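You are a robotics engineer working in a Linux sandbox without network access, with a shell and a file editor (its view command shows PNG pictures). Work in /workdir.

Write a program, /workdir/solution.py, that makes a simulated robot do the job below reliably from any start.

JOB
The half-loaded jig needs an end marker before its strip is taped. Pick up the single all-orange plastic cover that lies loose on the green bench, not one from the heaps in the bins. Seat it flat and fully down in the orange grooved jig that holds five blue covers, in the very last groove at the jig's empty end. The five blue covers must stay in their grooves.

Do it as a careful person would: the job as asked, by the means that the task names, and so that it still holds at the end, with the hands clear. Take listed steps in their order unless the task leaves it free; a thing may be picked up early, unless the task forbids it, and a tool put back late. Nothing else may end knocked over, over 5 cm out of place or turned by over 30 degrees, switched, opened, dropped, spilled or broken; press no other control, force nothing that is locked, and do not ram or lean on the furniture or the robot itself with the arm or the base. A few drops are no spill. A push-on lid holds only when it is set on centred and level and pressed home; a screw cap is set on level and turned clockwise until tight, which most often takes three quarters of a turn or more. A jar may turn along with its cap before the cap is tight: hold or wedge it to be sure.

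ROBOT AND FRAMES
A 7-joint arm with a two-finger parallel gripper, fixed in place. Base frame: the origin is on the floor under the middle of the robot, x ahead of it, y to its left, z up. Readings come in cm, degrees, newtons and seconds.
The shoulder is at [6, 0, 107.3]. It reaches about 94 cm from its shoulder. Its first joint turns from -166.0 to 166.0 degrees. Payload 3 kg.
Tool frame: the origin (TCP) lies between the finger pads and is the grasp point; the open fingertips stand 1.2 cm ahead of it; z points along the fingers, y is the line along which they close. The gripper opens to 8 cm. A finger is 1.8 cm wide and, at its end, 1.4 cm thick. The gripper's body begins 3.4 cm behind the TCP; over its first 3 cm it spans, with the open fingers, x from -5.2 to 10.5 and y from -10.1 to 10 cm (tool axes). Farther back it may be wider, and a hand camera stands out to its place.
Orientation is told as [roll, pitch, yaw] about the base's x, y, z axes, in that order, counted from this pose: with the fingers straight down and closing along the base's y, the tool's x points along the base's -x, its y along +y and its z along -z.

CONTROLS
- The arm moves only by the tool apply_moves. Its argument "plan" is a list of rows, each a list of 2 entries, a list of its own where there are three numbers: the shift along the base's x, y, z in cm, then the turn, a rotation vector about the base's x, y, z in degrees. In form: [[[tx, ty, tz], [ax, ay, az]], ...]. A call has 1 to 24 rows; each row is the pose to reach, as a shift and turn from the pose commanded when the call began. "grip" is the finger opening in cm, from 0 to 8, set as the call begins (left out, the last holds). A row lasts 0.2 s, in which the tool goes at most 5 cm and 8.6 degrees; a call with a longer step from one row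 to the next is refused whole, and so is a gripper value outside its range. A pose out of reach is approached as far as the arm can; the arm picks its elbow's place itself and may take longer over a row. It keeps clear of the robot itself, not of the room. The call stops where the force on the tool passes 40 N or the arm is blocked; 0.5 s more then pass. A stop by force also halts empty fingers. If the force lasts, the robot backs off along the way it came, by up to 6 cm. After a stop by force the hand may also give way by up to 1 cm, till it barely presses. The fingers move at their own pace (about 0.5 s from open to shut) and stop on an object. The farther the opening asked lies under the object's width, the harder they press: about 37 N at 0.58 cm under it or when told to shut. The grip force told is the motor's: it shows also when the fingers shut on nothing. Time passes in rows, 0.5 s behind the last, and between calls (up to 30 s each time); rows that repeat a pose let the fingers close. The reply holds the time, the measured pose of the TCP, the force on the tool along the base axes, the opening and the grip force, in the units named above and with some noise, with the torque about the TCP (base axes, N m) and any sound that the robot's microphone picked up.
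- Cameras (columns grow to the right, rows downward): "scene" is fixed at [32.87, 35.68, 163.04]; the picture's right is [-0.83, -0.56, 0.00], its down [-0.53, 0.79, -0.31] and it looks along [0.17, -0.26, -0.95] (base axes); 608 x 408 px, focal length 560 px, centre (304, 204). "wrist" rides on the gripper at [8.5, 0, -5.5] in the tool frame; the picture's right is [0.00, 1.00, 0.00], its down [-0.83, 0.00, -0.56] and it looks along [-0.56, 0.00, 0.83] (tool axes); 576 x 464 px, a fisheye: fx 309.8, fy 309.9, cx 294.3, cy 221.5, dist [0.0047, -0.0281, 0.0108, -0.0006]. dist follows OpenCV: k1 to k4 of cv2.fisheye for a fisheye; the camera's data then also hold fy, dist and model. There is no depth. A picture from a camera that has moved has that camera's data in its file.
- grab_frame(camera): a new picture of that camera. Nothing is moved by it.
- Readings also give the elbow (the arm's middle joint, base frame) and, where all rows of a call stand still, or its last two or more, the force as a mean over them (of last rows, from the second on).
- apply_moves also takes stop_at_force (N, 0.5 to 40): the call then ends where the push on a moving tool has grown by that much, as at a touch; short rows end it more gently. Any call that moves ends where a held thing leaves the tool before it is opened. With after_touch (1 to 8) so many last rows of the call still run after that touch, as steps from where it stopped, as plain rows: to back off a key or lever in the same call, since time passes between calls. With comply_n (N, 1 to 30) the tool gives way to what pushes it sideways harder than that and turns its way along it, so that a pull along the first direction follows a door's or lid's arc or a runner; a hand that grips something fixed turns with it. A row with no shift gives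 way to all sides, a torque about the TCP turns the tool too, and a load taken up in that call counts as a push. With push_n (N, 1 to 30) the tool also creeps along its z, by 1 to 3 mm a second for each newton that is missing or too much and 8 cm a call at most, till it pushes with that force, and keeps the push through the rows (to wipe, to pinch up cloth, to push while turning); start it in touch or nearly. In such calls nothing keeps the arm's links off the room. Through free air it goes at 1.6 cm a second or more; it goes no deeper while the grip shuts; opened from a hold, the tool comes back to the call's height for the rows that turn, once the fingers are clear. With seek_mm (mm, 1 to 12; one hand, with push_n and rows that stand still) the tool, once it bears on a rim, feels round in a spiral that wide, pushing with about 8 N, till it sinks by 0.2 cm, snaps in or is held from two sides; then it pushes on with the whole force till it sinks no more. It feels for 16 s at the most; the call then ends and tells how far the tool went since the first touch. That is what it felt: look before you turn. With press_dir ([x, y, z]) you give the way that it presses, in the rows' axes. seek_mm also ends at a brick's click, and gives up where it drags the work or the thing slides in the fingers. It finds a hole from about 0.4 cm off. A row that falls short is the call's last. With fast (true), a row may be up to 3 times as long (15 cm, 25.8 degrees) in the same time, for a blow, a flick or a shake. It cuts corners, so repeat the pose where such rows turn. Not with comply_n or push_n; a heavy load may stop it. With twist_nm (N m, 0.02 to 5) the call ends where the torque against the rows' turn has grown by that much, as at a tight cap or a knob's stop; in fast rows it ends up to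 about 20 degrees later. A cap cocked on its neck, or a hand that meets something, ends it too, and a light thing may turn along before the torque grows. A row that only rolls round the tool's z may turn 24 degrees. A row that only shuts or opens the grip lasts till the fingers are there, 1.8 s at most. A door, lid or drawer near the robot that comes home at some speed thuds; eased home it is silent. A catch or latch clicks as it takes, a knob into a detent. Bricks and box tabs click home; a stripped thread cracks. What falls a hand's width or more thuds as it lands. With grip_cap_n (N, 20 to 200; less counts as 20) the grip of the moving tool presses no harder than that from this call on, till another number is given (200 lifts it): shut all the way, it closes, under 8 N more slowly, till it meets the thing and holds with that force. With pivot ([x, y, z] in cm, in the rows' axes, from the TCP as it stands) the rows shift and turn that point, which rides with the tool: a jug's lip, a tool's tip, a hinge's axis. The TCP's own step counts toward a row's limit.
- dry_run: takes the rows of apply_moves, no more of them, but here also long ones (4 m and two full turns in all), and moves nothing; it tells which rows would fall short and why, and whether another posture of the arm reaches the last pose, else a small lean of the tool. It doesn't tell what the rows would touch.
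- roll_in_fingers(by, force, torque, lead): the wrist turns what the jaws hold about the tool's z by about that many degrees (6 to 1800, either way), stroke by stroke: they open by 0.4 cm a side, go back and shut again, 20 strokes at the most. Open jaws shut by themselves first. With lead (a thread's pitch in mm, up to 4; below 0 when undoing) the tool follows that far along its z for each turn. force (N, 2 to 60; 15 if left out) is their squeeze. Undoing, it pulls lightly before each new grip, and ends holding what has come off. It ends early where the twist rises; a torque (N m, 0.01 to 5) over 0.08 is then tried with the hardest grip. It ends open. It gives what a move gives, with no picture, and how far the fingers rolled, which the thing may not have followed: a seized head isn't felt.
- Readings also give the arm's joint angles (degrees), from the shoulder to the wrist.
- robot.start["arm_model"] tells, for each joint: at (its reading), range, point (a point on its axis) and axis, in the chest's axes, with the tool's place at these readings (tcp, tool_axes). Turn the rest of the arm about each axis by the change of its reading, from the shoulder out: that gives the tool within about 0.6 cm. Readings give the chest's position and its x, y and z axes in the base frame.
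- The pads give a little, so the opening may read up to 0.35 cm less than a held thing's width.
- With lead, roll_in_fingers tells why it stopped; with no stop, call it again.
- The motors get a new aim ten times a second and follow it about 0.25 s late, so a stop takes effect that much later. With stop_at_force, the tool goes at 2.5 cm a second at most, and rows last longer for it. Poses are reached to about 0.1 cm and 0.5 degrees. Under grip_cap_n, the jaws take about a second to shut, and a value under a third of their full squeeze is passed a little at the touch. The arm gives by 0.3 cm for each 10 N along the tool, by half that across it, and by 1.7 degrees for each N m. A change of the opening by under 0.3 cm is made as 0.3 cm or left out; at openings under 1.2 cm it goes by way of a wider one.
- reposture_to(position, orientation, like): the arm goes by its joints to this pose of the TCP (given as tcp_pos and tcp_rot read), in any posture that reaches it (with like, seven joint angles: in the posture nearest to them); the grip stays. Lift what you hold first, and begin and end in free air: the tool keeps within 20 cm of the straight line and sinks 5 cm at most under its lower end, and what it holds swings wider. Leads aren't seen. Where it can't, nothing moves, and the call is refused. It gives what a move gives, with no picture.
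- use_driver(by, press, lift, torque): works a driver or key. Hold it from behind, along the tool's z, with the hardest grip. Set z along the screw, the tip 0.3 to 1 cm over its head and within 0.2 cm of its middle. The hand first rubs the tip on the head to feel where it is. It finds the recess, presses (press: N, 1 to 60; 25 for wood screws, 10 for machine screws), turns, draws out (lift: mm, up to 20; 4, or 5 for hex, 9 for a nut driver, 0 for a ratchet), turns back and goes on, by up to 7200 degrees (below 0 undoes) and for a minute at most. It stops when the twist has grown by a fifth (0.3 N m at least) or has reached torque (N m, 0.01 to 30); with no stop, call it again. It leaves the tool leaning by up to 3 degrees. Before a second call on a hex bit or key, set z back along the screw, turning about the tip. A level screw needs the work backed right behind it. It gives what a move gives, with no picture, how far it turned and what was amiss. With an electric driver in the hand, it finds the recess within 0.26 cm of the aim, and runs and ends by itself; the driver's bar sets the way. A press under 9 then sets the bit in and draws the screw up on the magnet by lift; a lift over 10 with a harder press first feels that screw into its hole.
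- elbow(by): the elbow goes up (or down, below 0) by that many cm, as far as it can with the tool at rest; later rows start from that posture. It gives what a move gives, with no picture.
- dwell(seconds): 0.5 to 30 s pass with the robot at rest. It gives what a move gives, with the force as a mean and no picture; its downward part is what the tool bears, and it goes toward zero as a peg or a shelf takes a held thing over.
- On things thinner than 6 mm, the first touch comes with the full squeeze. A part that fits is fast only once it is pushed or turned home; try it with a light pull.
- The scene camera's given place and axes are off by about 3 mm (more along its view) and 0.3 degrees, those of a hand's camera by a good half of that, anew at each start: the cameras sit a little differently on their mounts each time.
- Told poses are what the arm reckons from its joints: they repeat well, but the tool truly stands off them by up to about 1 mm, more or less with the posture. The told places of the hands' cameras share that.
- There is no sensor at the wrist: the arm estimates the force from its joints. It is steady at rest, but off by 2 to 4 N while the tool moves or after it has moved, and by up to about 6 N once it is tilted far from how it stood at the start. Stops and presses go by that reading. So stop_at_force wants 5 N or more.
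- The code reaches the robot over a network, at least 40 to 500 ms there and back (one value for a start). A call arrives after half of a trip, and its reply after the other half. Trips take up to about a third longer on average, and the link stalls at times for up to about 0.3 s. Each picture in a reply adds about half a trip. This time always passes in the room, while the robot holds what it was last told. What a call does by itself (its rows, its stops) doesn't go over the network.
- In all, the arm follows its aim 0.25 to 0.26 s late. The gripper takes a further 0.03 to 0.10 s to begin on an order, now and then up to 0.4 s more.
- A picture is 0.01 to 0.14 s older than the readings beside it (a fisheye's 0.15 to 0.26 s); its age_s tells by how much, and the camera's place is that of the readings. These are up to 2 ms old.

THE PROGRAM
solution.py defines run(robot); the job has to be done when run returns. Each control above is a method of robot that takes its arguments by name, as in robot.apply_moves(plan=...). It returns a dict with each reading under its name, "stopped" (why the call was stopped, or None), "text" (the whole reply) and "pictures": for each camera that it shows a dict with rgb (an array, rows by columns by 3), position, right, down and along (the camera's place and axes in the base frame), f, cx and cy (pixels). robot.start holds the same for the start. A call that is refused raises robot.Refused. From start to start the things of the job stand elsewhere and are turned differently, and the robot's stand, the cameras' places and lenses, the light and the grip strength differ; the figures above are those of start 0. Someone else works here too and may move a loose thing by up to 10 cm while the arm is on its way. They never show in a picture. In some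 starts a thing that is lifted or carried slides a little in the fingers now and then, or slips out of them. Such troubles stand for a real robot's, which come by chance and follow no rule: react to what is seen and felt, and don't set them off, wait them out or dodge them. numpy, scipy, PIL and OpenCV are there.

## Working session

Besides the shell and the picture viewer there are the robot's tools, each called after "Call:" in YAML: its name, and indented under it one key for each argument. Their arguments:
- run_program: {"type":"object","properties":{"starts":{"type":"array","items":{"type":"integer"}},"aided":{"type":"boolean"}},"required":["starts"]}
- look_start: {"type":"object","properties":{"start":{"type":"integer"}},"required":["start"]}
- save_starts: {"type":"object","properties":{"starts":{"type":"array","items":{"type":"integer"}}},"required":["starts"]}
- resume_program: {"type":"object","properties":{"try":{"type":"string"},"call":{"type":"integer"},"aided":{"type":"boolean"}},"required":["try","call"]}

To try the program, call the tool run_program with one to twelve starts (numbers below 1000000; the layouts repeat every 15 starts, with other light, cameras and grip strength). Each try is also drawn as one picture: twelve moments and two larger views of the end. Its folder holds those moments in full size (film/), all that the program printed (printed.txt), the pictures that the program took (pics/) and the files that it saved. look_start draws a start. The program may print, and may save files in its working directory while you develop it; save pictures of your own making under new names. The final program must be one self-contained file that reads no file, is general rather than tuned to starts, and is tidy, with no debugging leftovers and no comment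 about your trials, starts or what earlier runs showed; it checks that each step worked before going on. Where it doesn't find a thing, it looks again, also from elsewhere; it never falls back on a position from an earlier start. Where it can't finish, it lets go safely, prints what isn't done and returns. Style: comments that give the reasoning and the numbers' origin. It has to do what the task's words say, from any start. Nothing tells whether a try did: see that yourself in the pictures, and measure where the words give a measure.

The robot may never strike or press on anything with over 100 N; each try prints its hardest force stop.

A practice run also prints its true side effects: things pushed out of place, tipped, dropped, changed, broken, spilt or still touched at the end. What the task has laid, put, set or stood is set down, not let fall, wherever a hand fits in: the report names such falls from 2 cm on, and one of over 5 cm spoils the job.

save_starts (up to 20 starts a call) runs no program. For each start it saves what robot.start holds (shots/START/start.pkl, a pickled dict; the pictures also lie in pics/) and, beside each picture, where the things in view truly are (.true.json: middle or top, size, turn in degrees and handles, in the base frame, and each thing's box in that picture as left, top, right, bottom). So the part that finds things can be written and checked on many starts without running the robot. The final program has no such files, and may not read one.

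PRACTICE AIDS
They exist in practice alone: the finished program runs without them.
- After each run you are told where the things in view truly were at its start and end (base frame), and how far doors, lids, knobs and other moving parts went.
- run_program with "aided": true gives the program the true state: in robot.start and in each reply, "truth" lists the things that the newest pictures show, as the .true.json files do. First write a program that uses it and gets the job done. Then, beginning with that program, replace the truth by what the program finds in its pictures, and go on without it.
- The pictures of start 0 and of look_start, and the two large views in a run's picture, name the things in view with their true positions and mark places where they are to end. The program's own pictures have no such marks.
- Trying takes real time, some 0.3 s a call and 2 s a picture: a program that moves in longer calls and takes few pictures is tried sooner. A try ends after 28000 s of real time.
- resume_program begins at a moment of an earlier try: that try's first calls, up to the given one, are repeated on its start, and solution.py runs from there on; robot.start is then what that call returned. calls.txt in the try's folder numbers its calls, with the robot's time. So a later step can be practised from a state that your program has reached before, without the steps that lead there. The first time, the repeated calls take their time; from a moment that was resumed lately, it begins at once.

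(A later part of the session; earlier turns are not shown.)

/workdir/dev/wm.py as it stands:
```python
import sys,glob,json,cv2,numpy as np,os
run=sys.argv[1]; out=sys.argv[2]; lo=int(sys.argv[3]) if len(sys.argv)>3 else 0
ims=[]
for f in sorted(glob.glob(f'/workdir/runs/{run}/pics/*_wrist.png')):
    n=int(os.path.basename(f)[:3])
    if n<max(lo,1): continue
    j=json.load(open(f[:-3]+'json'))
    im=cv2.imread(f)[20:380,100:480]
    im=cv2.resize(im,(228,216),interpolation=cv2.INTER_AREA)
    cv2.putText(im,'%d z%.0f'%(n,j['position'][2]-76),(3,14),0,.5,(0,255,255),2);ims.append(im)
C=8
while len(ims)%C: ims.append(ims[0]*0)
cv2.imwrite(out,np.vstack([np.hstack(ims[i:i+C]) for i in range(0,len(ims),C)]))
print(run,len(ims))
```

View /workdir/dev/wa.png

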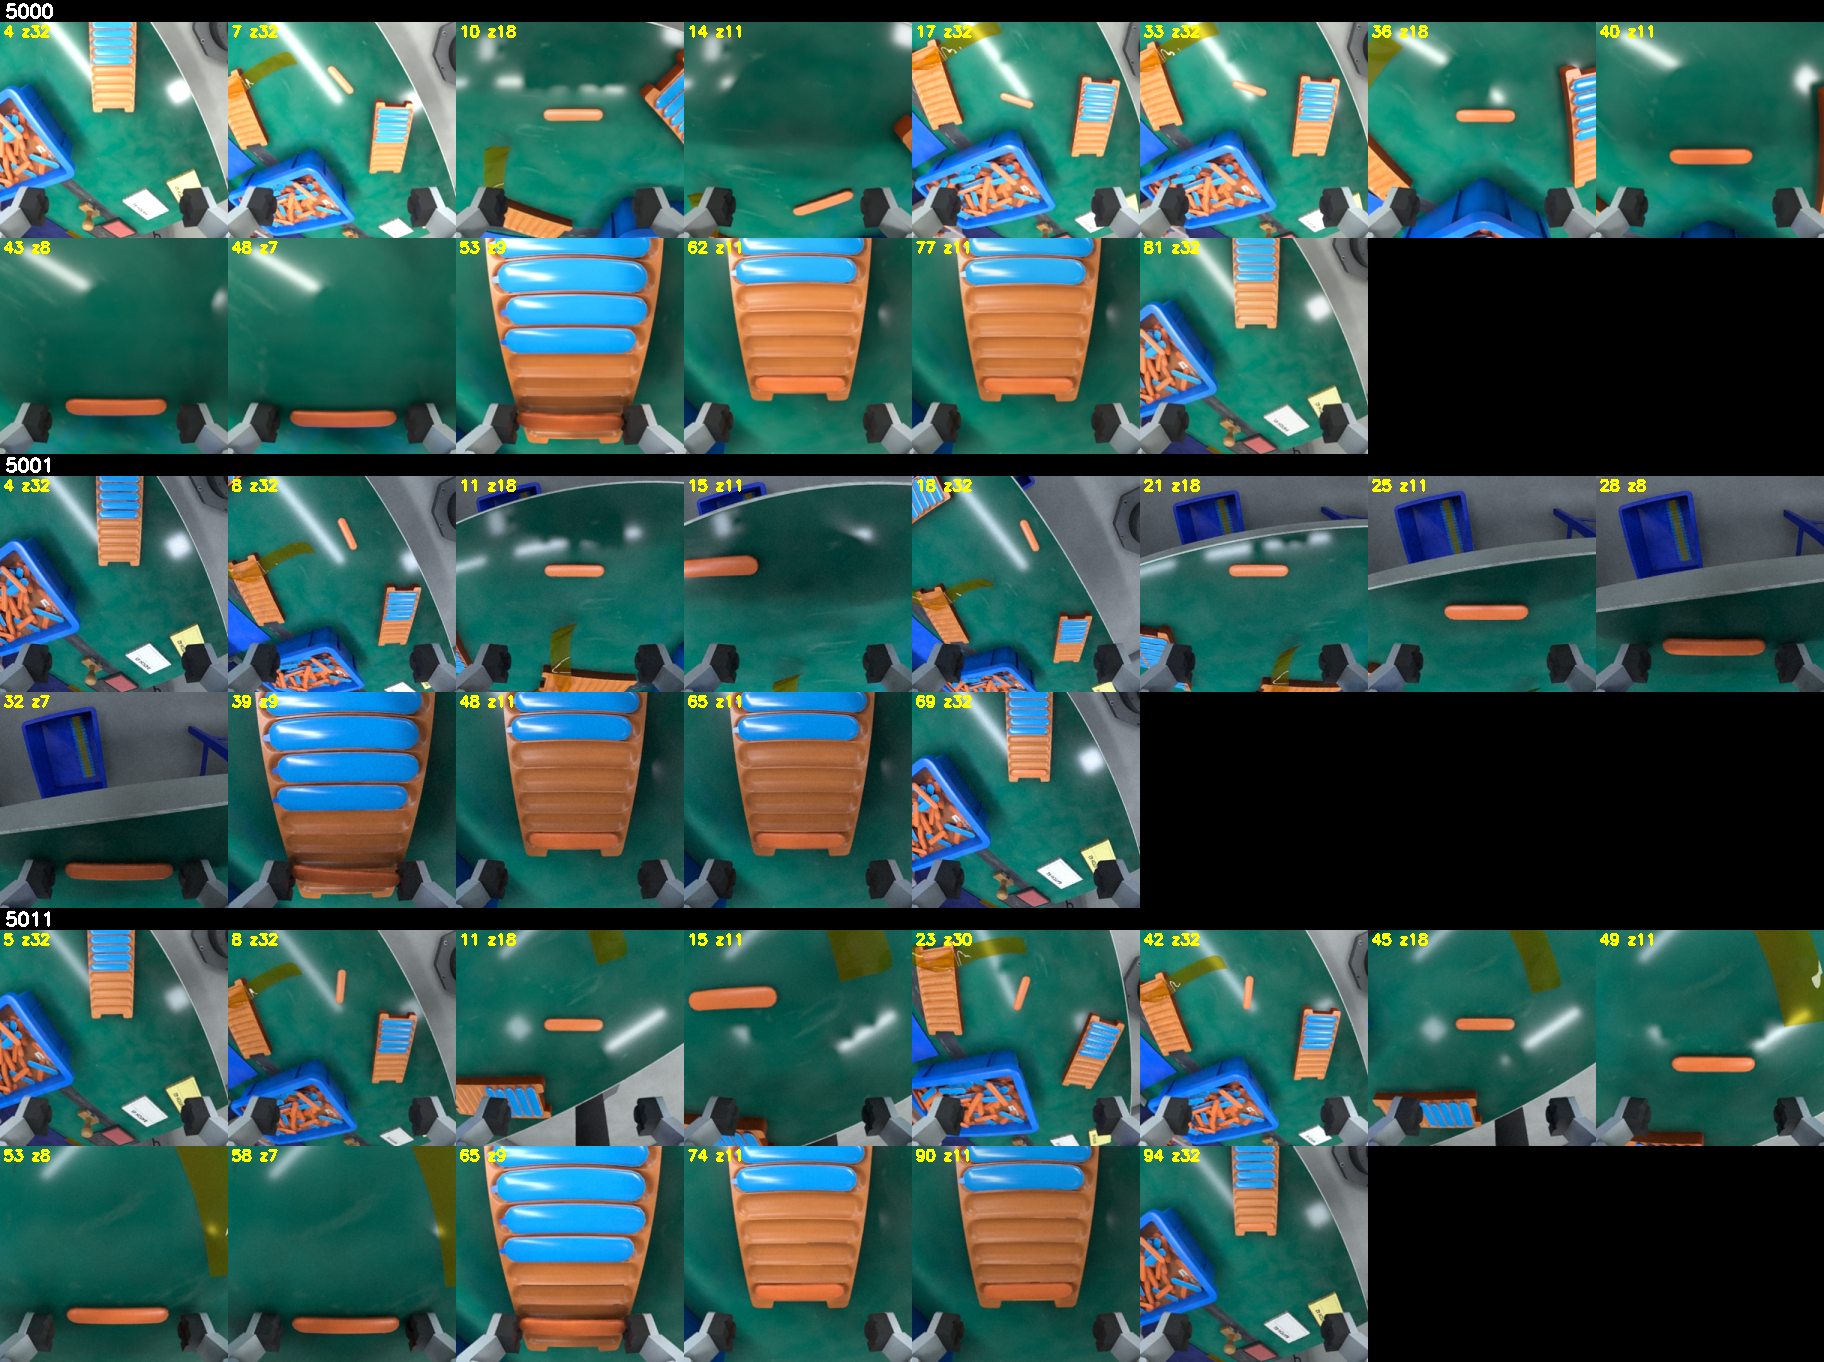

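View /workdir/dev/wb.png

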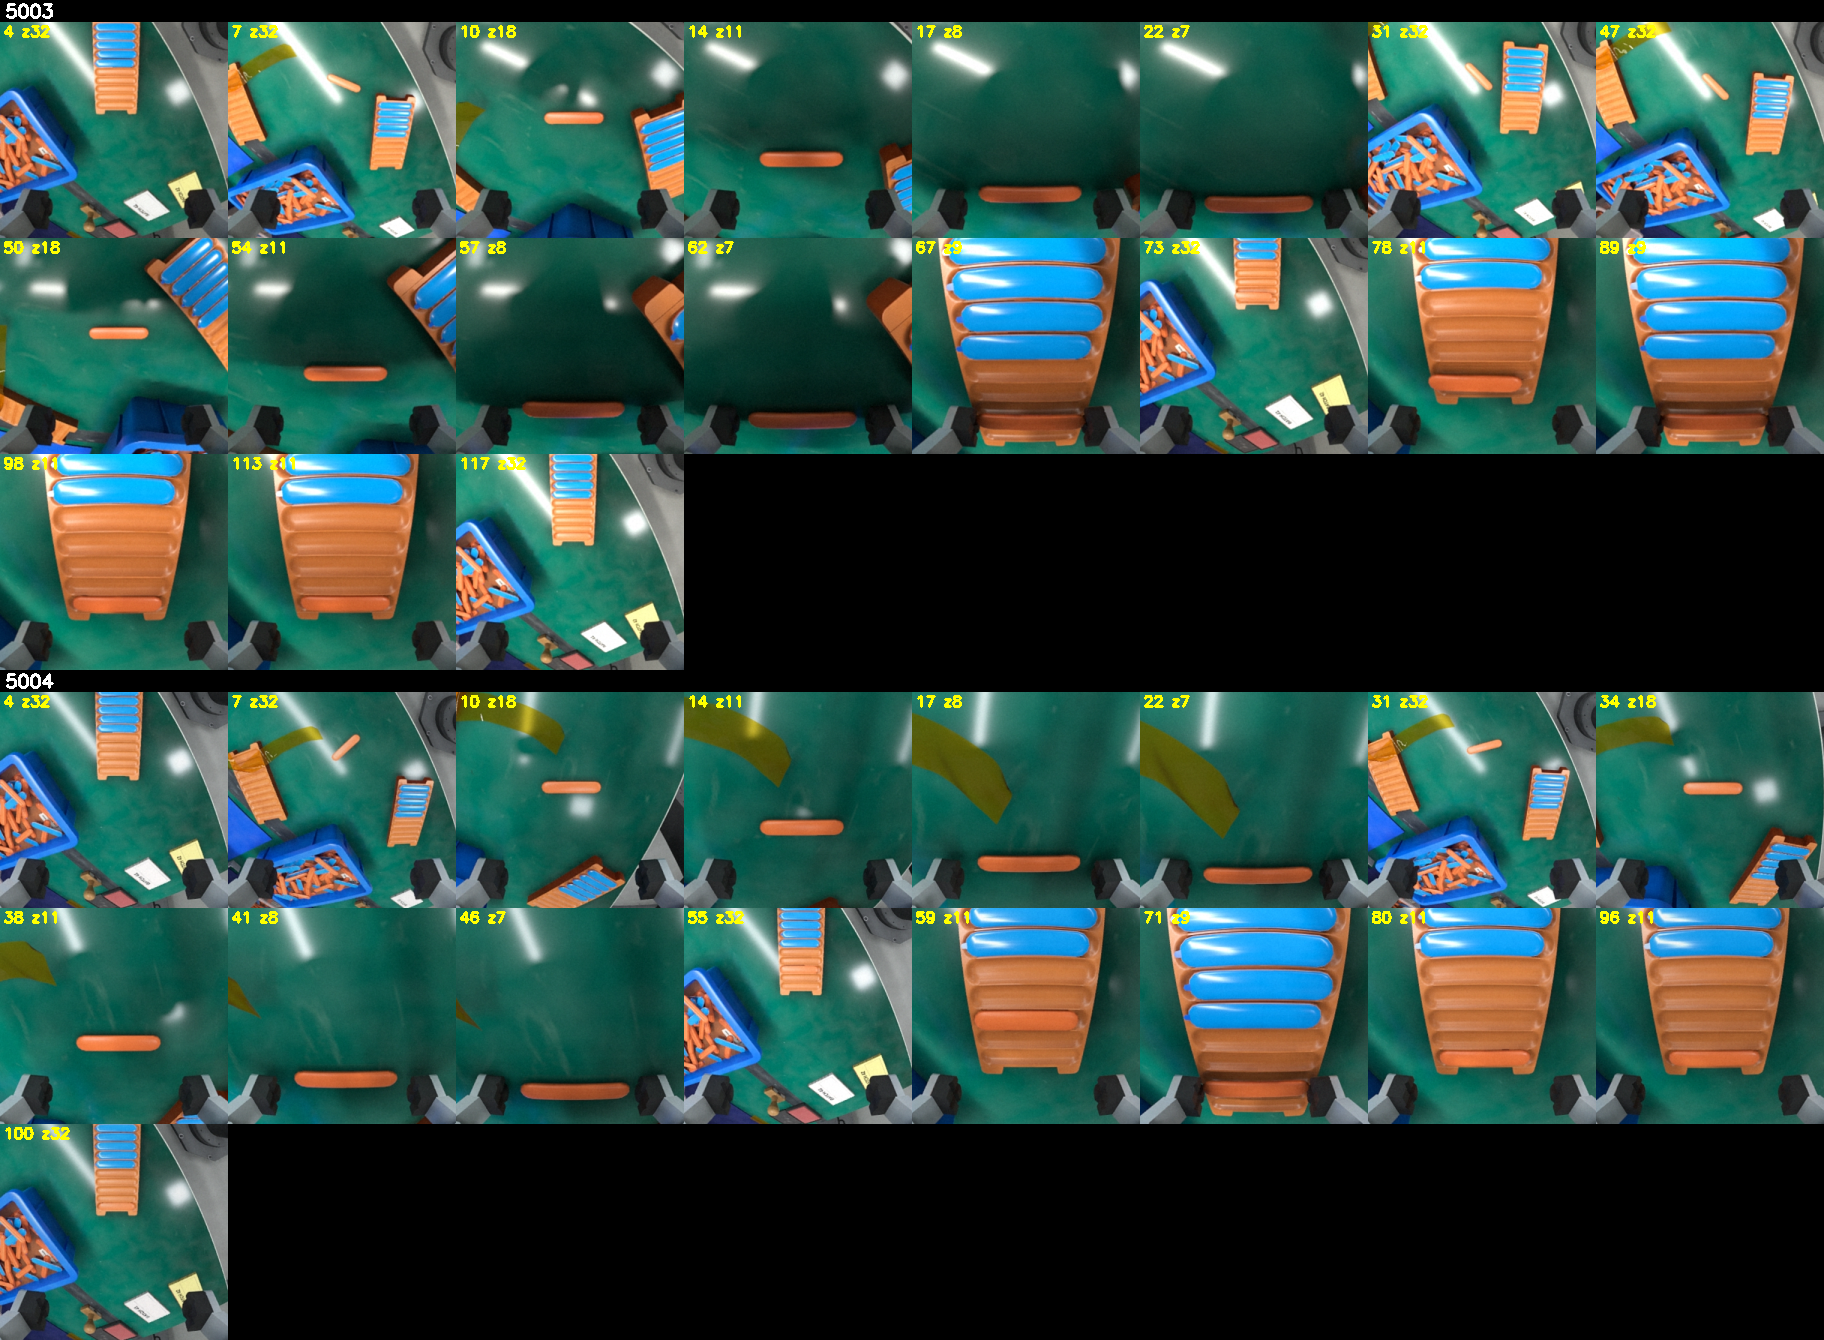

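View /workdir/dev/wc.png

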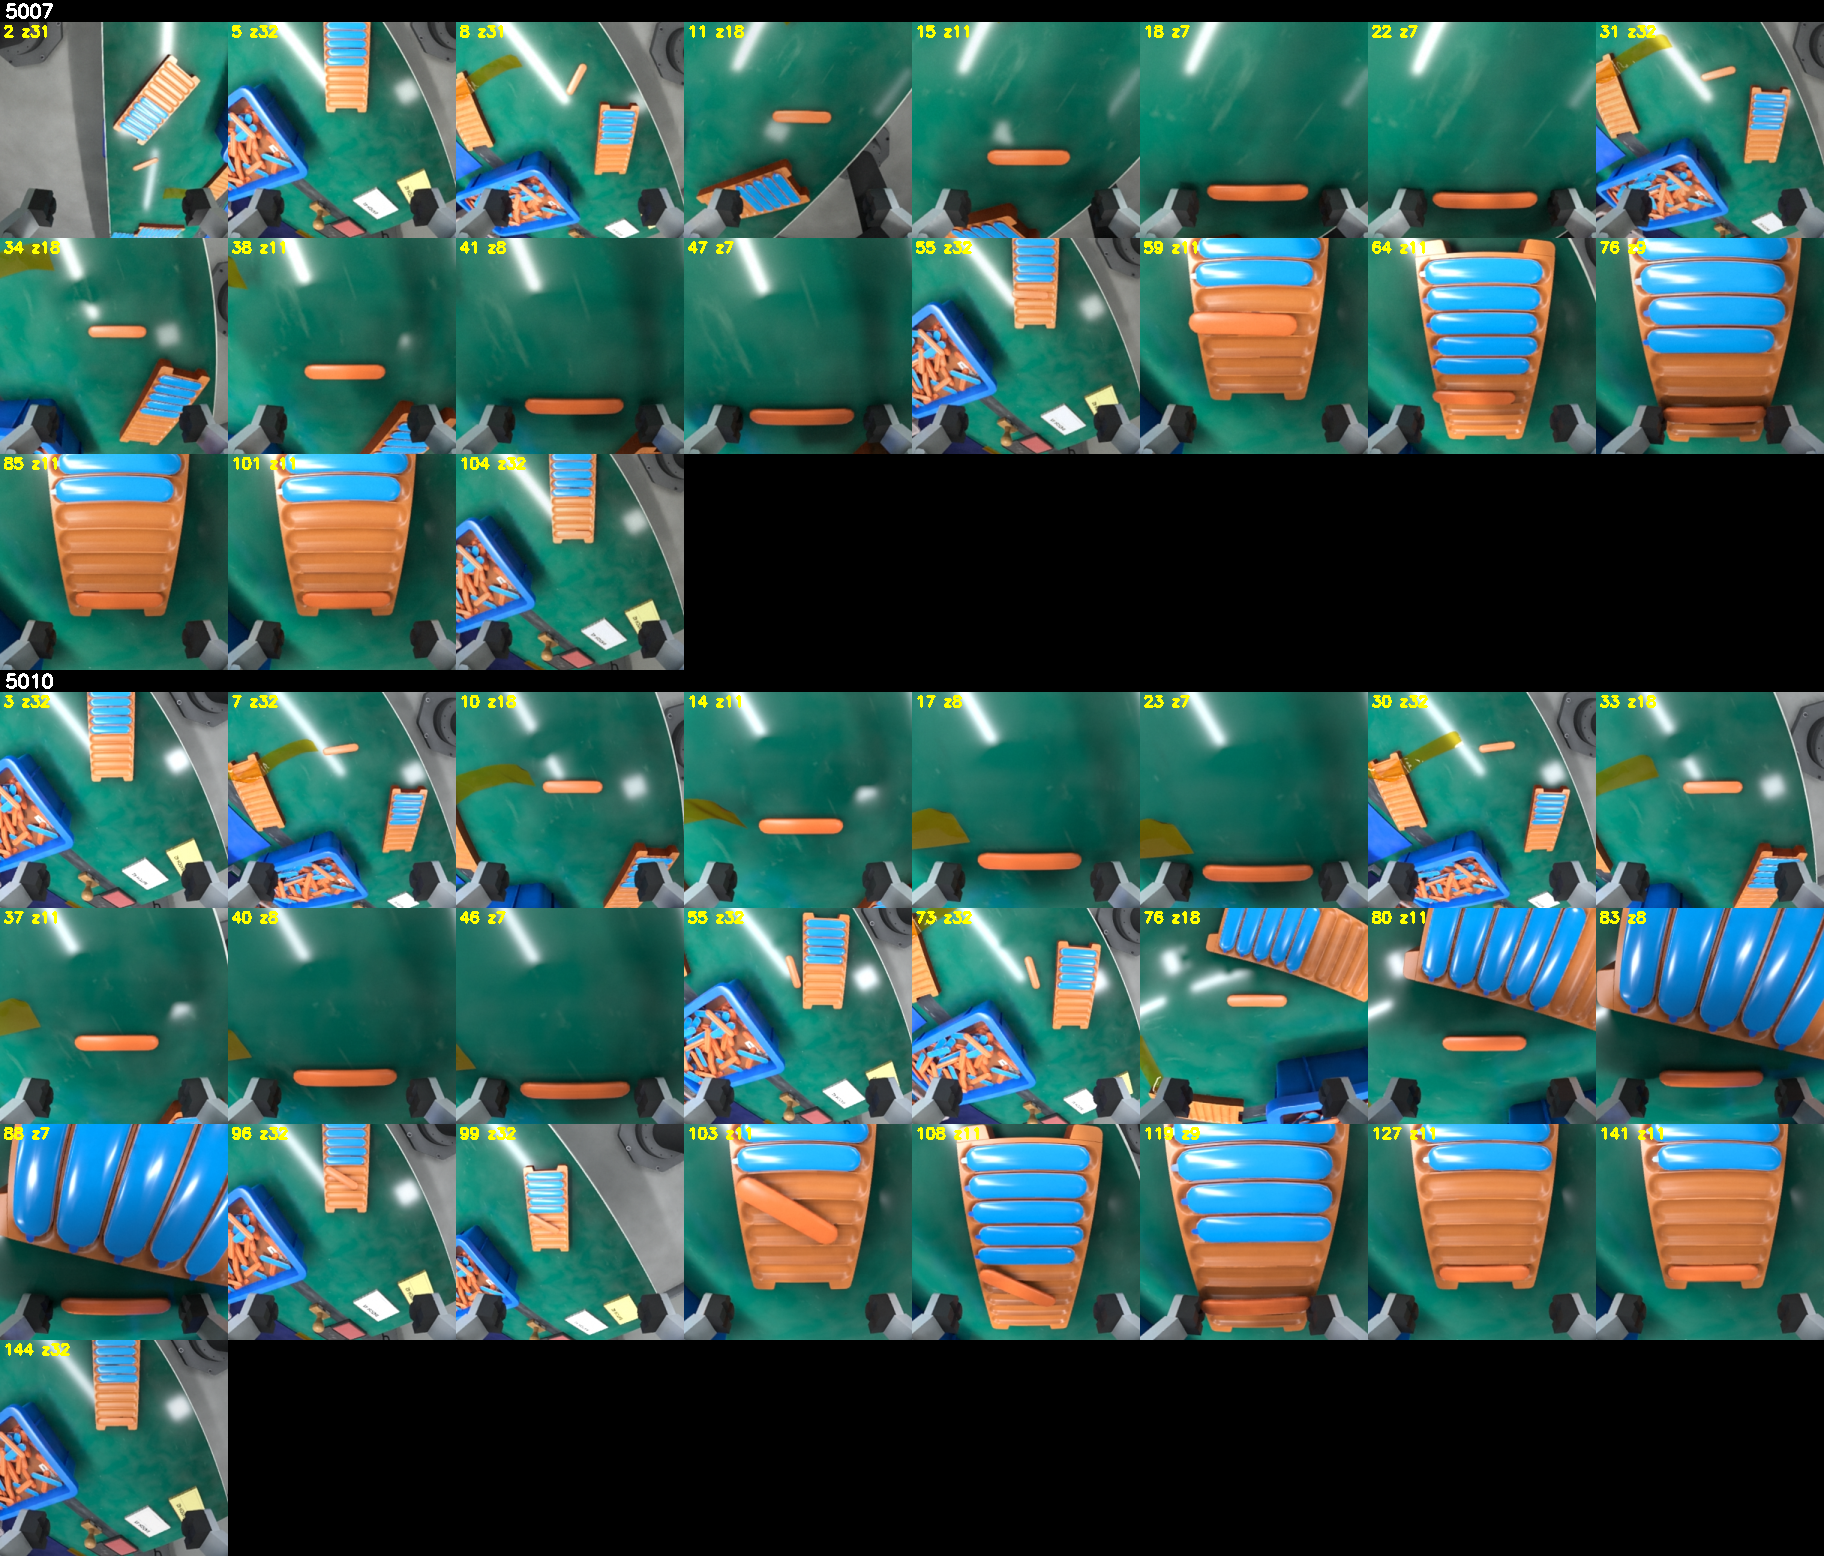

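Call:
run_program:
  starts: [5012,5013,5014,7321,8457,12348,23459,34561,45672,56783,67894,78905]

```text
start 5012: the program ran to its end; ended at 81 s after 49 calls; force stops 0; side effects: none; picture: runs/062_start5012/film.png
truly, at the start (base frame, cm): filmless cover middle [39.7, 57.2, 76.2], turned -79.0 degrees; tenth groove of jig 2 top [14.1, 58.1, 77.3], turned 55.0 degrees; batch ticket pad middle [-17.0, 56.0, 76.4], turned -3.0 degrees; batch ticket pad middle [-16.0, 68.0, 76.4], turned 4.0 degrees; grooved jig number 2 middle [19.6, 54.3, 76.8], turned 55.0 degrees; plastic cover middle [20.3, 54.1, 77.6], turned 55.0 degrees; rubber stamp middle [-8.0, 82.0, 79.9], turned 0.0 degrees; plastic cover middle [21.3, 53.0, 77.6], turned 55.0 degrees; plastic cover middle [13.9, 74.0, 82.4], turned 31.0 degrees; plastic cover middle [15.8, 71.6, 81.9], turned -176.0 degrees; plastic cover middle [22.7, 52.3, 77.6], turned 55.0 degrees; plastic cover middle [13.4, 75.3, 81.9], turned 124.0 degrees
truly, at the end (base frame, cm): filmless cover middle [14.1, 58.2, 77.6], turned -124.0 degrees; tenth groove of jig 2 top [14.1, 58.1, 77.3], turned 56.0 degrees; plastic cover middle [20.3, 54.1, 77.6], turned 56.0 degrees; plastic cover middle [23.1, 72.4, 84.2], turned 8.0 degrees; plastic cover middle [21.3, 53.0, 77.6], turned 56.0 degrees; plastic cover middle [21.7, 70.6, 82.2], turned -173.0 degrees; plastic cover middle [21.3, 71.5, 82.6], turned 137.0 degrees; plastic cover middle [22.6, 52.3, 77.6], turned 56.0 degrees; grooved jig number 2 middle [19.5, 54.3, 76.8], turned 56.0 degrees; plastic cover middle [15.8, 71.6, 81.9], turned -176.0 degrees; plastic cover middle [21.8, 73.4, 83.7], turned -95.0 degrees; plastic cover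 middle [23.9, 51.5, 77.6], turned 56.0 degrees; plastic cover middle [22.4, 72.9, 83.2], turned -66.0 degrees; plastic cover middle [25.1, 50.7, 77.6], turned 56.0 degrees; plastic cover middle [24.3, 71.9, 81.9], turned -96.0 degrees; plastic cover middle [13.9, 74.0, 82.4], turned 31.0 degrees
Done: the orange cover is seated in the last groove, the five blue ones are in theirs.

start 5013: the program ran to its end; ended at 75 s after 47 calls; force stops 0; side effects: none; picture: runs/062_start5013/film.png
truly, at the start (base frame, cm): filmless cover middle [28.3, 61.0, 76.2], turned -160.0 degrees; tenth groove of jig 2 top [9.1, 63.1, 77.3], turned 55.0 degrees; plastic cover middle [20.1, 55.7, 77.6], turned 55.0 degrees; plastic cover middle [18.9, 56.5, 77.6], turned 55.0 degrees; plastic cover middle [17.7, 57.3, 77.6], turned 55.0 degrees; plastic cover middle [16.3, 58.0, 77.6], turned 55.0 degrees; plastic cover middle [15.3, 59.1, 77.6], turned 55.0 degrees; grooved jig number 2 middle [14.6, 59.3, 76.8], turned 55.0 degrees; plastic cover middle [16.7, 75.6, 82.2], turned -173.0 degrees; plastic cover middle [16.3, 76.5, 82.6], turned 137.0 degrees; plastic cover middle [18.1, 77.4, 84.2], turned 8.0 degrees; plastic cover middle [17.4, 77.9, 83.2], turned -66.0 degrees; plastic cover middle [16.8, 78.4, 83.7], turned -95.0 degrees; plastic cover middle [19.3, 76.9, 81.9], turned -96.0 degrees; plastic cover middle [8.9, 79.0, 82.4], turned 31.0 degrees; plastic cover middle [15.7, 78.8, 82.4], turned 148.0 degrees
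truly, at the end (base frame, cm): filmless cover middle [9.0, 63.1, 77.6], turned -124.0 degrees; tenth groove of jig 2 top [9.1, 63.1, 77.3], turned 55.0 degrees; plastic cover middle [15.3, 59.1, 77.6], turned 55.0 degrees; plastic cover middle [16.3, 58.0, 77.6], turned 55.0 degrees; plastic cover middle [18.1, 77.4, 84.2], turned 8.0 degrees; plastic cover middle [16.7, 75.6, 82.2], turned -173.0 degrees; plastic cover middle [16.3, 76.5, 82.6], turned 137.0 degrees; plastic cover middle [17.7, 57.3, 77.6], turned 55.0 degrees; grooved jig number 2 middle [14.6, 59.4, 76.8], turned 55.0 degrees; plastic cover middle [10.8, 76.6, 81.9], turned -176.0 degrees; plastic cover middle [16.8, 78.4, 83.7], turned -95.0 degrees; plastic cover middle [18.9, 56.5, 77.6], turned 55.0 degrees; plastic cover middle [17.4, 77.9, 83.2], turned -66.0 degrees; plastic cover middle [20.1, 55.7, 77.6], turned 55.0 degrees; plastic cover middle [19.3, 76.9, 81.9], turned -96.0 degrees; plastic cover middle [8.9, 79.0, 82.4], turned 31.0 degrees
Done: the orange cover is seated in the last groove, the five blue ones are in theirs.

start 5014: the program ran to its end; ended at 67 s after 45 calls; force stops 0; side effects: none; picture: runs/062_start5014/film.png
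truly, at the start (base frame, cm): filmless cover middle [67.2, 19.5, 76.2], turned 143.0 degrees; tenth groove of jig 2 top [54.6, 34.7, 77.3], turned 10.0 degrees; plastic cover middle [57.1, 21.6, 77.6], turned 10.0 degrees; plastic cover middle [56.8, 23.1, 77.6], turned 10.0 degrees; plastic cover middle [56.6, 24.5, 77.6], turned 10.0 degrees; plastic cover middle [56.1, 25.9, 77.6], turned 10.0 degrees; plastic cover middle [56.1, 27.5, 77.6], turned 10.0 degrees; grooved jig number 2 middle [55.8, 28.1, 76.8], turned 10.0 degrees
truly, at the end (base frame, cm): filmless cover middle [54.6, 34.7, 77.6], turned -169.0 degrees; tenth groove of jig 2 top [54.6, 34.7, 77.3], turned 10.0 degrees; plastic cover middle [56.1, 27.5, 77.6], turned 10.0 degrees; plastic cover middle [71.1, 38.4, 84.2], turned -37.0 degrees; plastic cover middle [56.1, 25.9, 77.6], turned 10.0 degrees; plastic cover middle [68.8, 38.1, 82.2], turned 142.0 degrees; plastic cover middle [69.2, 39.0, 82.6], turned 92.0 degrees; plastic cover middle [56.6, 24.5, 77.6], turned 10.0 degrees; plastic cover middle [65.3, 43.0, 81.9], turned 139.0 degrees; grooved jig number 2 middle [55.8, 28.1, 76.8], turned 10.0 degrees; plastic cover middle [70.9, 40.0, 83.7], turned -140.0 degrees; plastic cover middle [70.9, 39.3, 83.2], turned -111.0 degrees; plastic cover middle [56.8, 23.1, 77.6], turned 10.0 degrees; plastic cover middle [57.1, 21.6, 77.6], turned 10.0 degrees; plastic cover middle [71.6, 37.1, 81.9], turned -141.0 degrees; plastic cover middle [65.7, 46.0, 82.4], turned -14.0 degrees
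Done: the orange cover is seated in the last groove, the five blue ones are in theirs.

start 7321: the program ran to its end; ended at 142 s after 77 calls; force stops 0; side effects: none; picture: runs/062_start7321/film.png
truly, at the start (base frame, cm): filmless cover middle [41.1, 65.8, 76.2], turned 140.0 degrees; tenth groove of jig 2 top [19.1, 68.1, 77.3], turned 55.0 degrees; plastic cover middle [30.1, 60.7, 77.6], turned 55.0 degrees; plastic cover middle [28.9, 61.5, 77.6], turned 55.0 degrees; plastic cover middle [27.7, 62.3, 77.6], turned 55.0 degrees; plastic cover middle [26.3, 63.0, 77.6], turned 55.0 degrees; plastic cover middle [25.3, 64.1, 77.6], turned 55.0 degrees; grooved jig number 2 middle [24.6, 64.3, 76.8], turned 55.0 degrees
truly, at the end (base frame, cm): filmless cover middle [19.0, 68.2, 77.6], turned 56.0 degrees; tenth groove of jig 2 top [19.1, 68.1, 77.3], turned 55.0 degrees; plastic cover middle [25.3, 64.1, 77.6], turned 55.0 degrees; plastic cover middle [28.1, 82.4, 84.2], turned 8.0 degrees; plastic cover middle [26.7, 80.6, 82.2], turned -173.0 degrees; plastic cover middle [26.3, 63.0, 77.6], turned 55.0 degrees; plastic cover middle [26.3, 81.5, 82.6], turned 137.0 degrees; plastic cover middle [27.7, 62.3, 77.6], turned 55.0 degrees; plastic cover middle [20.8, 81.6, 81.9], turned -176.0 degrees; grooved jig number 2 middle [24.6, 64.4, 76.8], turned 55.0 degrees; plastic cover middle [26.8, 83.4, 83.7], turned -95.0 degrees; plastic cover middle [27.4, 82.9, 83.2], turned -66.0 degrees; plastic cover middle [28.9, 61.5, 77.6], turned 55.0 degrees; plastic cover middle [30.1, 60.7, 77.6], turned 55.0 degrees; plastic cover middle [29.3, 81.9, 81.9], turned -96.0 degrees; plastic cover middle [25.7, 83.8, 82.4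], turned 148.0 degrees
Done: the orange cover is seated in the last groove, the five blue ones are in theirs.

start 8457: the program ran to its end; ended at 74 s after 48 calls; force stops 0; side effects: none; picture: runs/062_start8457/film.png
truly, at the start (base frame, cm): filmless cover middle [34.4, 58.8, 76.2], turned -61.0 degrees; tenth groove of jig 2 top [14.1, 63.1, 77.3], turned 55.0 degrees; plastic cover middle [20.3, 59.1, 77.6], turned 55.0 degrees; plastic cover middle [21.3, 58.0, 77.6], turned 55.0 degrees; grooved jig number 2 middle [19.6, 59.3, 76.8], turned 55.0 degrees; plastic cover middle [22.7, 57.3, 77.6], turned 55.0 degrees; batch ticket pad middle [-17.0, 61.0, 76.4], turned -3.0 degrees; plastic cover middle [23.9, 56.5, 77.6], turned 55.0 degrees; plastic cover middle [25.1, 55.7, 77.6], turned 55.0 degrees; plastic cover middle [15.8, 76.6, 81.9], turned -176.0 degrees; batch ticket pad middle [-16.0, 73.0, 76.4], turned 4.0 degrees; plastic cover middle [13.9, 79.0, 82.4], turned 31.0 degrees; plastic cover middle [21.7, 75.6, 82.2], turned -173.0 degrees; plastic cover middle [21.3, 76.5, 82.6], turned 137.0 degrees
truly, at the end (base frame, cm): filmless cover middle [14.0, 63.1, 77.6], turned -124.0 degrees; tenth groove of jig 2 top [14.1, 63.1, 77.3], turned 55.0 degrees; plastic cover middle [20.3, 59.1, 77.6], turned 55.0 degrees; plastic cover middle [23.1, 77.4, 84.2], turned 8.0 degrees; plastic cover middle [21.7, 75.6, 82.2], turned -173.0 degrees; plastic cover middle [21.3, 58.0, 77.6], turned 55.0 degrees; plastic cover middle [21.3, 76.5, 82.6], turned 137.0 degrees; plastic cover middle [22.7, 57.3, 77.6], turned 55.0 degrees; plastic cover middle [15.8, 76.6, 81.9], turned -176.0 degrees; grooved jig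 number 2 middle [19.6, 59.4, 76.8], turned 55.0 degrees; plastic cover middle [21.8, 78.4, 83.7], turned -95.0 degrees; plastic cover middle [22.4, 77.9, 83.2], turned -66.0 degrees; plastic cover middle [23.9, 56.5, 77.6], turned 55.0 degrees; plastic cover middle [25.1, 55.7, 77.6], turned 55.0 degrees; plastic cover middle [24.3, 76.9, 81.9], turned -96.0 degrees; plastic cover middle [13.9, 79.0, 82.4], turned 31.0 degrees
Done: the orange cover is seated in the last groove, the five blue ones are in theirs.

start 12348: the program ran to its end; ended at 181 s after 105 calls; force stops 0; side effects: none; picture: runs/062_start12348/film.png
truly, at the start (base frame, cm): filmless cover middle [28.3, 61.0, 76.2], turned -160.0 degrees; tenth groove of jig 2 top [9.1, 63.1, 77.3], turned 55.0 degrees; plastic cover middle [20.1, 55.7, 77.6], turned 55.0 degrees; plastic cover middle [18.9, 56.5, 77.6], turned 55.0 degrees; plastic cover middle [17.7, 57.3, 77.6], turned 55.0 degrees; plastic cover middle [16.3, 58.0, 77.6], turned 55.0 degrees; plastic cover middle [15.3, 59.1, 77.6], turned 55.0 degrees; grooved jig number 2 middle [14.6, 59.3, 76.8], turned 55.0 degrees; plastic cover middle [16.7, 75.6, 82.2], turned -173.0 degrees; plastic cover middle [18.1, 77.4, 84.2], turned 8.0 degrees; plastic cover middle [16.3, 76.5, 82.6], turned 137.0 degrees; plastic cover middle [19.3, 76.9, 81.9], turned -96.0 degrees; plastic cover middle [17.4, 77.9, 83.2], turned -66.0 degrees; plastic cover middle [16.8, 78.4, 83.7], turned -95.0 degrees; plastic cover middle [10.8, 76.6, 81.9], turned -176.0 degrees; plastic cover middle [20.2, 78.3, 82.9], turned -128.0 degrees
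truly, at the end (base frame, cm): filmless cover middle [9.0, 63.1, 77.6], turned -124.0 degrees; tenth groove of jig 2 top [9.1, 63.1, 77.3], turned 56.0 degrees; plastic cover middle [18.1, 77.4, 84.2], turned 8.0 degrees; plastic cover middle [15.1, 58.9, 77.6], turned 55.0 degrees; plastic cover middle [16.7, 75.6, 82.2], turned -173.0 degrees; plastic cover middle [16.3, 76.5, 82.6], turned 137.0 degrees; plastic cover middle [16.3, 58.0, 77.6], turned 56.0 degrees; plastic cover middle [10.8, 76.6, 81.9], turned -176.0 degrees; plastic cover middle [16.8, 78.4, 83.7], turned -95.0 degrees; plastic cover middle [17.7, 57.4, 77.6], turned 55.0 degrees; plastic cover middle [17.4, 77.9, 83.2], turned -66.0 degrees; grooved jig number 2 middle [14.6, 59.4, 76.8], turned 56.0 degrees; plastic cover middle [18.9, 56.5, 77.6], turned 56.0 degrees; plastic cover middle [19.3, 76.9, 81.9], turned -96.0 degrees; plastic cover middle [20.1, 55.7, 77.6], turned 56.0 degrees; plastic cover middle [8.9, 79.0, 82.4], turned 31.0 degrees
Done: the orange cover is seated in the last groove, the five blue ones are in theirs.

start 23459: the program ran to its end; ended at 74 s after 48 calls; force stops 0; side effects: none; picture: runs/062_start23459/film.png
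truly, at the start (base frame, cm): filmless cover middle [38.5, 58.0, 76.2], turned 33.0 degrees; tenth groove of jig 2 top [19.1, 63.1, 77.3], turned 55.0 degrees; batch ticket pad middle [-12.0, 61.0, 76.4], turned -3.0 degrees
truly, at the end (base frame, cm): filmless cover middle [19.0, 63.1, 77.6], turned 56.0 degrees; tenth groove of jig 2 top [19.1, 63.1, 77.3], turned 55.0 degrees; plastic cover middle [25.3, 59.1, 77.6], turned 55.0 degrees; plastic cover middle [28.1, 77.4, 84.2], turned 8.0 degrees; plastic cover middle [26.3, 58.0, 77.6], turned 55.0 degrees; plastic cover middle [26.7, 75.6, 82.2], turned -173.0 degrees; plastic cover middle [26.3, 76.5, 82.6], turned 137.0 degrees; plastic cover middle [27.7, 57.3, 77.6], turned 55.0 degrees; plastic cover middle [20.8, 76.6, 81.9], turned -176.0 degrees; grooved jig number 2 middle [24.6, 59.4, 76.8], turned 55.0 degrees; plastic cover middle [26.8, 78.4, 83.7], turned -95.0 degrees; plastic cover middle [27.4, 77.9, 83.2], turned -66.0 degrees; plastic cover middle [28.9, 56.5, 77.6], turned 55.0 degrees; plastic cover middle [30.1, 55.7, 77.6], turned 55.0 degrees; plastic cover middle [29.3, 76.9, 81.9], turned -96.0 degrees; plastic cover middle [18.9, 79.0, 82.4], turned 31.0 degrees
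Done: the orange cover is seated in the last groove, the five blue ones are in theirs.

start 34561: the program ran to its end; ended at 98 s after 67 calls; force stops 0; side effects: none; picture: runs/062_start34561/film.png
truly, at the start (base frame, cm): filmless cover middle [41.1, 65.8, 76.2], turned 140.0 degrees; tenth groove of jig 2 top [19.1, 68.1, 77.3], turned 55.0 degrees; plastic cover middle [30.1, 60.7, 77.6], turned 55.0 degrees; plastic cover middle [28.9, 61.5, 77.6], turned 55.0 degrees; plastic cover middle [27.7, 62.3, 77.6], turned 55.0 degrees; plastic cover middle [26.3, 63.0, 77.6], turned 55.0 degrees; plastic cover middle [25.3, 64.1, 77.6], turned 55.0 degrees; grooved jig number 2 middle [24.6, 64.3, 76.8], turned 55.0 degrees
truly, at the end (base frame, cm): filmless cover middle [19.0, 68.1, 77.6], turned 56.0 degrees; tenth groove of jig 2 top [19.1, 68.1, 77.3], turned 55.0 degrees; plastic cover middle [25.3, 64.1, 77.6], turned 55.0 degrees; plastic cover middle [28.1, 82.4, 84.2], turned 8.0 degrees; plastic cover middle [26.3, 63.0, 77.6], turned 55.0 degrees; plastic cover middle [26.7, 80.6, 82.2], turned -173.0 degrees; plastic cover middle [26.3, 81.5, 82.6], turned 137.0 degrees; plastic cover middle [27.7, 62.3, 77.6], turned 55.0 degrees; grooved jig number 2 middle [24.6, 64.4, 76.8], turned 55.0 degrees; plastic cover middle [20.8, 81.6, 81.9], turned -176.0 degrees; plastic cover middle [26.8, 83.4, 83.7], turned -95.0 degrees; plastic cover middle [28.9, 61.5, 77.6], turned 55.0 degrees; plastic cover middle [27.4, 82.9, 83.2], turned -66.0 degrees; plastic cover middle [30.1, 60.7, 77.6], turned 55.0 degrees; plastic cover middle [29.3, 81.9, 81.9], turned -96.0 degrees; plastic cover middle [18.9, 84.0, 82.4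], turned 31.0 degrees
Done: the orange cover is seated in the last groove, the five blue ones are in theirs.

start 45672: the program ran to its end; ended at 144 s after 89 calls; force stops 0; side effects: none; picture: runs/062_start45672/film.png
truly, at the start (base frame, cm): filmless cover middle [34.4, 58.8, 76.2], turned -61.0 degrees; tenth groove of jig 2 top [14.1, 63.1, 77.3], turned 55.0 degrees; plastic cover middle [25.1, 55.7, 77.6], turned 55.0 degrees; plastic cover middle [23.9, 56.5, 77.6], turned 55.0 degrees; plastic cover middle [22.7, 57.3, 77.6], turned 55.0 degrees; plastic cover middle [21.3, 58.0, 77.6], turned 55.0 degrees; plastic cover middle [20.3, 59.1, 77.6], turned 55.0 degrees; grooved jig number 2 middle [19.6, 59.3, 76.8], turned 55.0 degrees
truly, at the end (base frame, cm): filmless cover middle [14.1, 63.2, 77.6], turned -125.0 degrees; tenth groove of jig 2 top [14.1, 63.1, 77.3], turned 56.0 degrees; plastic cover middle [20.3, 59.1, 77.6], turned 56.0 degrees; plastic cover middle [23.1, 77.4, 84.2], turned 8.0 degrees; plastic cover middle [21.7, 75.6, 82.2], turned -173.0 degrees; plastic cover middle [21.3, 58.0, 77.6], turned 56.0 degrees; plastic cover middle [21.3, 76.5, 82.6], turned 137.0 degrees; plastic cover middle [22.7, 57.3, 77.6], turned 56.0 degrees; plastic cover middle [15.8, 76.6, 81.9], turned -176.0 degrees; grooved jig number 2 middle [19.5, 59.4, 76.8], turned 56.0 degrees; plastic cover middle [21.8, 78.4, 83.7], turned -95.0 degrees; plastic cover middle [22.4, 77.9, 83.2], turned -66.0 degrees; plastic cover middle [23.9, 56.5, 77.6], turned 56.0 degrees; plastic cover middle [25.1, 55.7, 77.6], turned 56.0 degrees; plastic cover middle [24.3, 76.9, 81.9], turned -96.0 degrees; plastic cover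 middle [13.9, 79.0, 82.4], turned 31.0 degrees
Done: the orange cover is seated in the last groove, the five blue ones are in theirs.

start 56783: the program ran to its end; ended at 66 s after 47 calls; force stops 0; side effects: none; picture: runs/062_start56783/film.png
truly, at the start (base frame, cm): filmless cover middle [33.2, 61.2, 76.2], turned -148.0 degrees; tenth groove of jig 2 top [14.1, 63.1, 77.3], turned 55.0 degrees; batch ticket pad middle [-17.0, 61.0, 76.4], turned -3.0 degrees; plastic cover middle [20.3, 59.1, 77.6], turned 55.0 degrees; plastic cover middle [21.3, 58.0, 77.6], turned 55.0 degrees; grooved jig number 2 middle [19.6, 59.3, 76.8], turned 55.0 degrees; plastic cover middle [22.7, 57.3, 77.6], turned 55.0 degrees; plastic cover middle [23.9, 56.5, 77.6], turned 55.0 degrees; plastic cover middle [25.1, 55.7, 77.6], turned 55.0 degrees; batch ticket pad middle [-16.0, 73.0, 76.4], turned 4.0 degrees
truly, at the end (base frame, cm): filmless cover middle [14.1, 63.1, 77.6], turned -124.0 degrees; tenth groove of jig 2 top [14.1, 63.1, 77.3], turned 55.0 degrees; plastic cover middle [20.3, 59.1, 77.6], turned 55.0 degrees; plastic cover middle [23.1, 77.4, 84.2], turned 8.0 degrees; plastic cover middle [21.7, 75.6, 82.2], turned -173.0 degrees; plastic cover middle [21.3, 58.0, 77.6], turned 55.0 degrees; plastic cover middle [21.3, 76.5, 82.6], turned 137.0 degrees; plastic cover middle [22.7, 57.3, 77.6], turned 55.0 degrees; plastic cover middle [15.8, 76.6, 81.9], turned -176.0 degrees; grooved jig number 2 middle [19.6, 59.4, 76.8], turned 55.0 degrees; plastic cover middle [21.8, 78.4, 83.7], turned -95.0 degrees; plastic cover middle [22.4, 77.9, 83.2], turned -66.0 degrees; plastic cover middle [23.9, 56.5, 77.6],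 turned 55.0 degrees; plastic cover middle [25.1, 55.7, 77.6], turned 55.0 degrees; plastic cover middle [24.3, 76.9, 81.9], turned -96.0 degrees; plastic cover middle [13.9, 79.0, 82.4], turned 31.0 degrees
Done: the orange cover is seated in the last groove, the five blue ones are in theirs.

start 67894: the program ran to its end; ended at 124 s after 67 calls; force stops 0; side effects: none; picture: runs/062_start67894/film.png
truly, at the start (base frame, cm): filmless cover middle [67.2, 19.5, 76.2], turned 143.0 degrees; tenth groove of jig 2 top [54.6, 34.7, 77.3], turned 11.0 degrees; plastic cover middle [57.1, 21.6, 77.6], turned 11.0 degrees; plastic cover middle [56.8, 23.1, 77.6], turned 11.0 degrees; plastic cover middle [56.6, 24.5, 77.6], turned 11.0 degrees; plastic cover middle [56.1, 26.0, 77.6], turned 11.0 degrees; plastic cover middle [56.1, 27.5, 77.6], turned 11.0 degrees; grooved jig number 2 middle [55.8, 28.2, 76.8], turned 11.0 degrees; plastic cover middle [68.8, 38.2, 82.2], turned 142.0 degrees; plastic cover middle [71.1, 38.4, 84.2], turned -37.0 degrees; plastic cover middle [69.2, 39.0, 82.6], turned 92.0 degrees; plastic cover middle [71.5, 37.2, 81.9], turned -141.0 degrees; plastic cover middle [70.9, 39.3, 83.2], turned -111.0 degrees; plastic cover middle [65.3, 43.0, 81.9], turned 139.0 degrees; plastic cover middle [70.9, 40.1, 83.7], turned -140.0 degrees; plastic cover middle [73.2, 37.6, 82.9], turned -173.0 degrees
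truly, at the end (base frame, cm): filmless cover middle [54.7, 34.8, 77.6], turned -169.0 degrees; tenth groove of jig 2 top [54.6, 34.7, 77.3], turned 11.0 degrees; plastic cover middle [56.1, 27.5, 77.6], turned 11.0 degrees; plastic cover middle [71.1, 38.4, 84.2], turned -37.0 degrees; plastic cover middle [56.1, 26.0, 77.6], turned 11.0 degrees; plastic cover middle [68.8, 38.2, 82.2], turned 142.0 degrees; plastic cover middle [69.2, 39.0, 82.6], turned 92.0 degrees; plastic cover middle [56.6, 24.5, 77.6], turned 11.0 degrees; plastic cover middle [65.3, 43.0, 81.9], turned 139.0 degrees; grooved jig number 2 middle [55.8, 28.2, 76.8], turned 11.0 degrees; plastic cover middle [70.9, 40.1, 83.7], turned -140.0 degrees; plastic cover middle [70.9, 39.3, 83.2], turned -111.0 degrees; plastic cover middle [56.8, 23.1, 77.6], turned 11.0 degrees; plastic cover middle [57.1, 21.6, 77.6], turned 11.0 degrees; plastic cover middle [71.5, 37.2, 81.9], turned -141.0 degrees; plastic cover middle [65.7, 46.0, 82.4], turned -14.0 degrees
Done: the orange cover is seated in the last groove, the five blue ones are in theirs.

start 78905: the program ran to its end; ended at 148 s after 88 calls; force stops 0; side effects: none; picture: runs/062_start78905/film.png
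truly, at the start (base frame, cm): filmless cover middle [40.0, 65.6, 76.2], turned 5.0 degrees; tenth groove of jig 2 top [19.1, 68.1, 77.3], turned 55.0 degrees; plastic cover middle [30.1, 60.7, 77.6], turned 55.0 degrees; plastic cover middle [28.9, 61.5, 77.6], turned 55.0 degrees; plastic cover middle [27.7, 62.3, 77.6], turned 55.0 degrees; plastic cover middle [26.3, 63.0, 77.6], turned 55.0 degrees; plastic cover middle [25.3, 64.1, 77.6], turned 55.0 degrees; grooved jig number 2 middle [24.6, 64.3, 76.8], turned 55.0 degrees
truly, at the end (base frame, cm): filmless cover middle [19.1, 68.2, 77.6], turned 55.0 degrees; tenth groove of jig 2 top [19.1, 68.1, 77.3], turned 56.0 degrees; plastic cover middle [25.3, 64.1, 77.6], turned 56.0 degrees; plastic cover middle [28.1, 82.4, 84.2], turned 8.0 degrees; plastic cover middle [26.7, 80.6, 82.2], turned -173.0 degrees; plastic cover middle [26.3, 63.0, 77.6], turned 56.0 degrees; plastic cover middle [26.3, 81.5, 82.6], turned 137.0 degrees; plastic cover middle [27.7, 62.3, 77.6], turned 56.0 degrees; plastic cover middle [20.8, 81.6, 81.9], turned -176.0 degrees; grooved jig number 2 middle [24.5, 64.4, 76.8], turned 56.0 degrees; plastic cover middle [26.8, 83.4, 83.7], turned -95.0 degrees; plastic cover middle [27.4, 82.9, 83.2], turned -66.0 degrees; plastic cover middle [28.9, 61.5, 77.6], turned 56.0 degrees; plastic cover middle [30.1, 60.7, 77.6], turned 56.0 degrees; plastic cover middle [29.3, 81.9, 81.9], turned -96.0 degrees; plastic cover middle [18.9, 84.0, 82.4], turned 31.0 degrees
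Done: the orange cover is seated in the last groove, the five blue ones are in theirs.
```

```bash
cd /workdir/dev; cat end.py; python end.py 062; for s in 5012 7321 12348 34561 45672 67894 78905; do python wm.py 062_start$s w$s.png; done
python - <<'E'
import cv2,numpy as np
def cat(names,out):
    ims=[]
    for n in names:
        im=cv2.imread(f'w{n}.png');bar=np.zeros((22,im.shape[1],3),np.uint8);cv2.putText(bar,str(n),(5,17),0,.6,(255,255,255),2);ims+= [bar,im]
    cv2.imwrite(out,np.vstack(ims))
cat([7321,34561,67894],'wa.png');cat([12348,45672],'wb.png');cat([78905,5012],'wc.png')
E
ls -t | head
```

```text
import glob,cv2,numpy as np,sys
ims=[]
for d in sorted(glob.glob('/workdir/runs/%s_start*'%sys.argv[1])):
    f=sorted(glob.glob(d+'/pics/*wrist*.png'))[-2];im=cv2.imread(f);h,w=im.shape[:2];im=cv2.resize(im[:int(h*.72),int(w*.15):int(w*.85)],(320,264));cv2.putText(im,d[-4:],(5,20),0,.6,(0,255,255),2);ims.append(im)
while len(ims)%4: ims.append(ims[0]*0)
cv2.imwrite('/workdir/dev/o.png',np.vstack([np.hstack(ims[i:i+4]) for i in range(0,len(ims),4)]))
062_start5012 16
062_start7321 16
062_start12348 24
062_start34561 16
062_start45672 24
062_start67894 16
062_start78905 24
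wc.png
wb.png
wa.png
w78905.png
w67894.png
w45672.png
w34561.png
w12348.png
w7321.png
w5012.png
```

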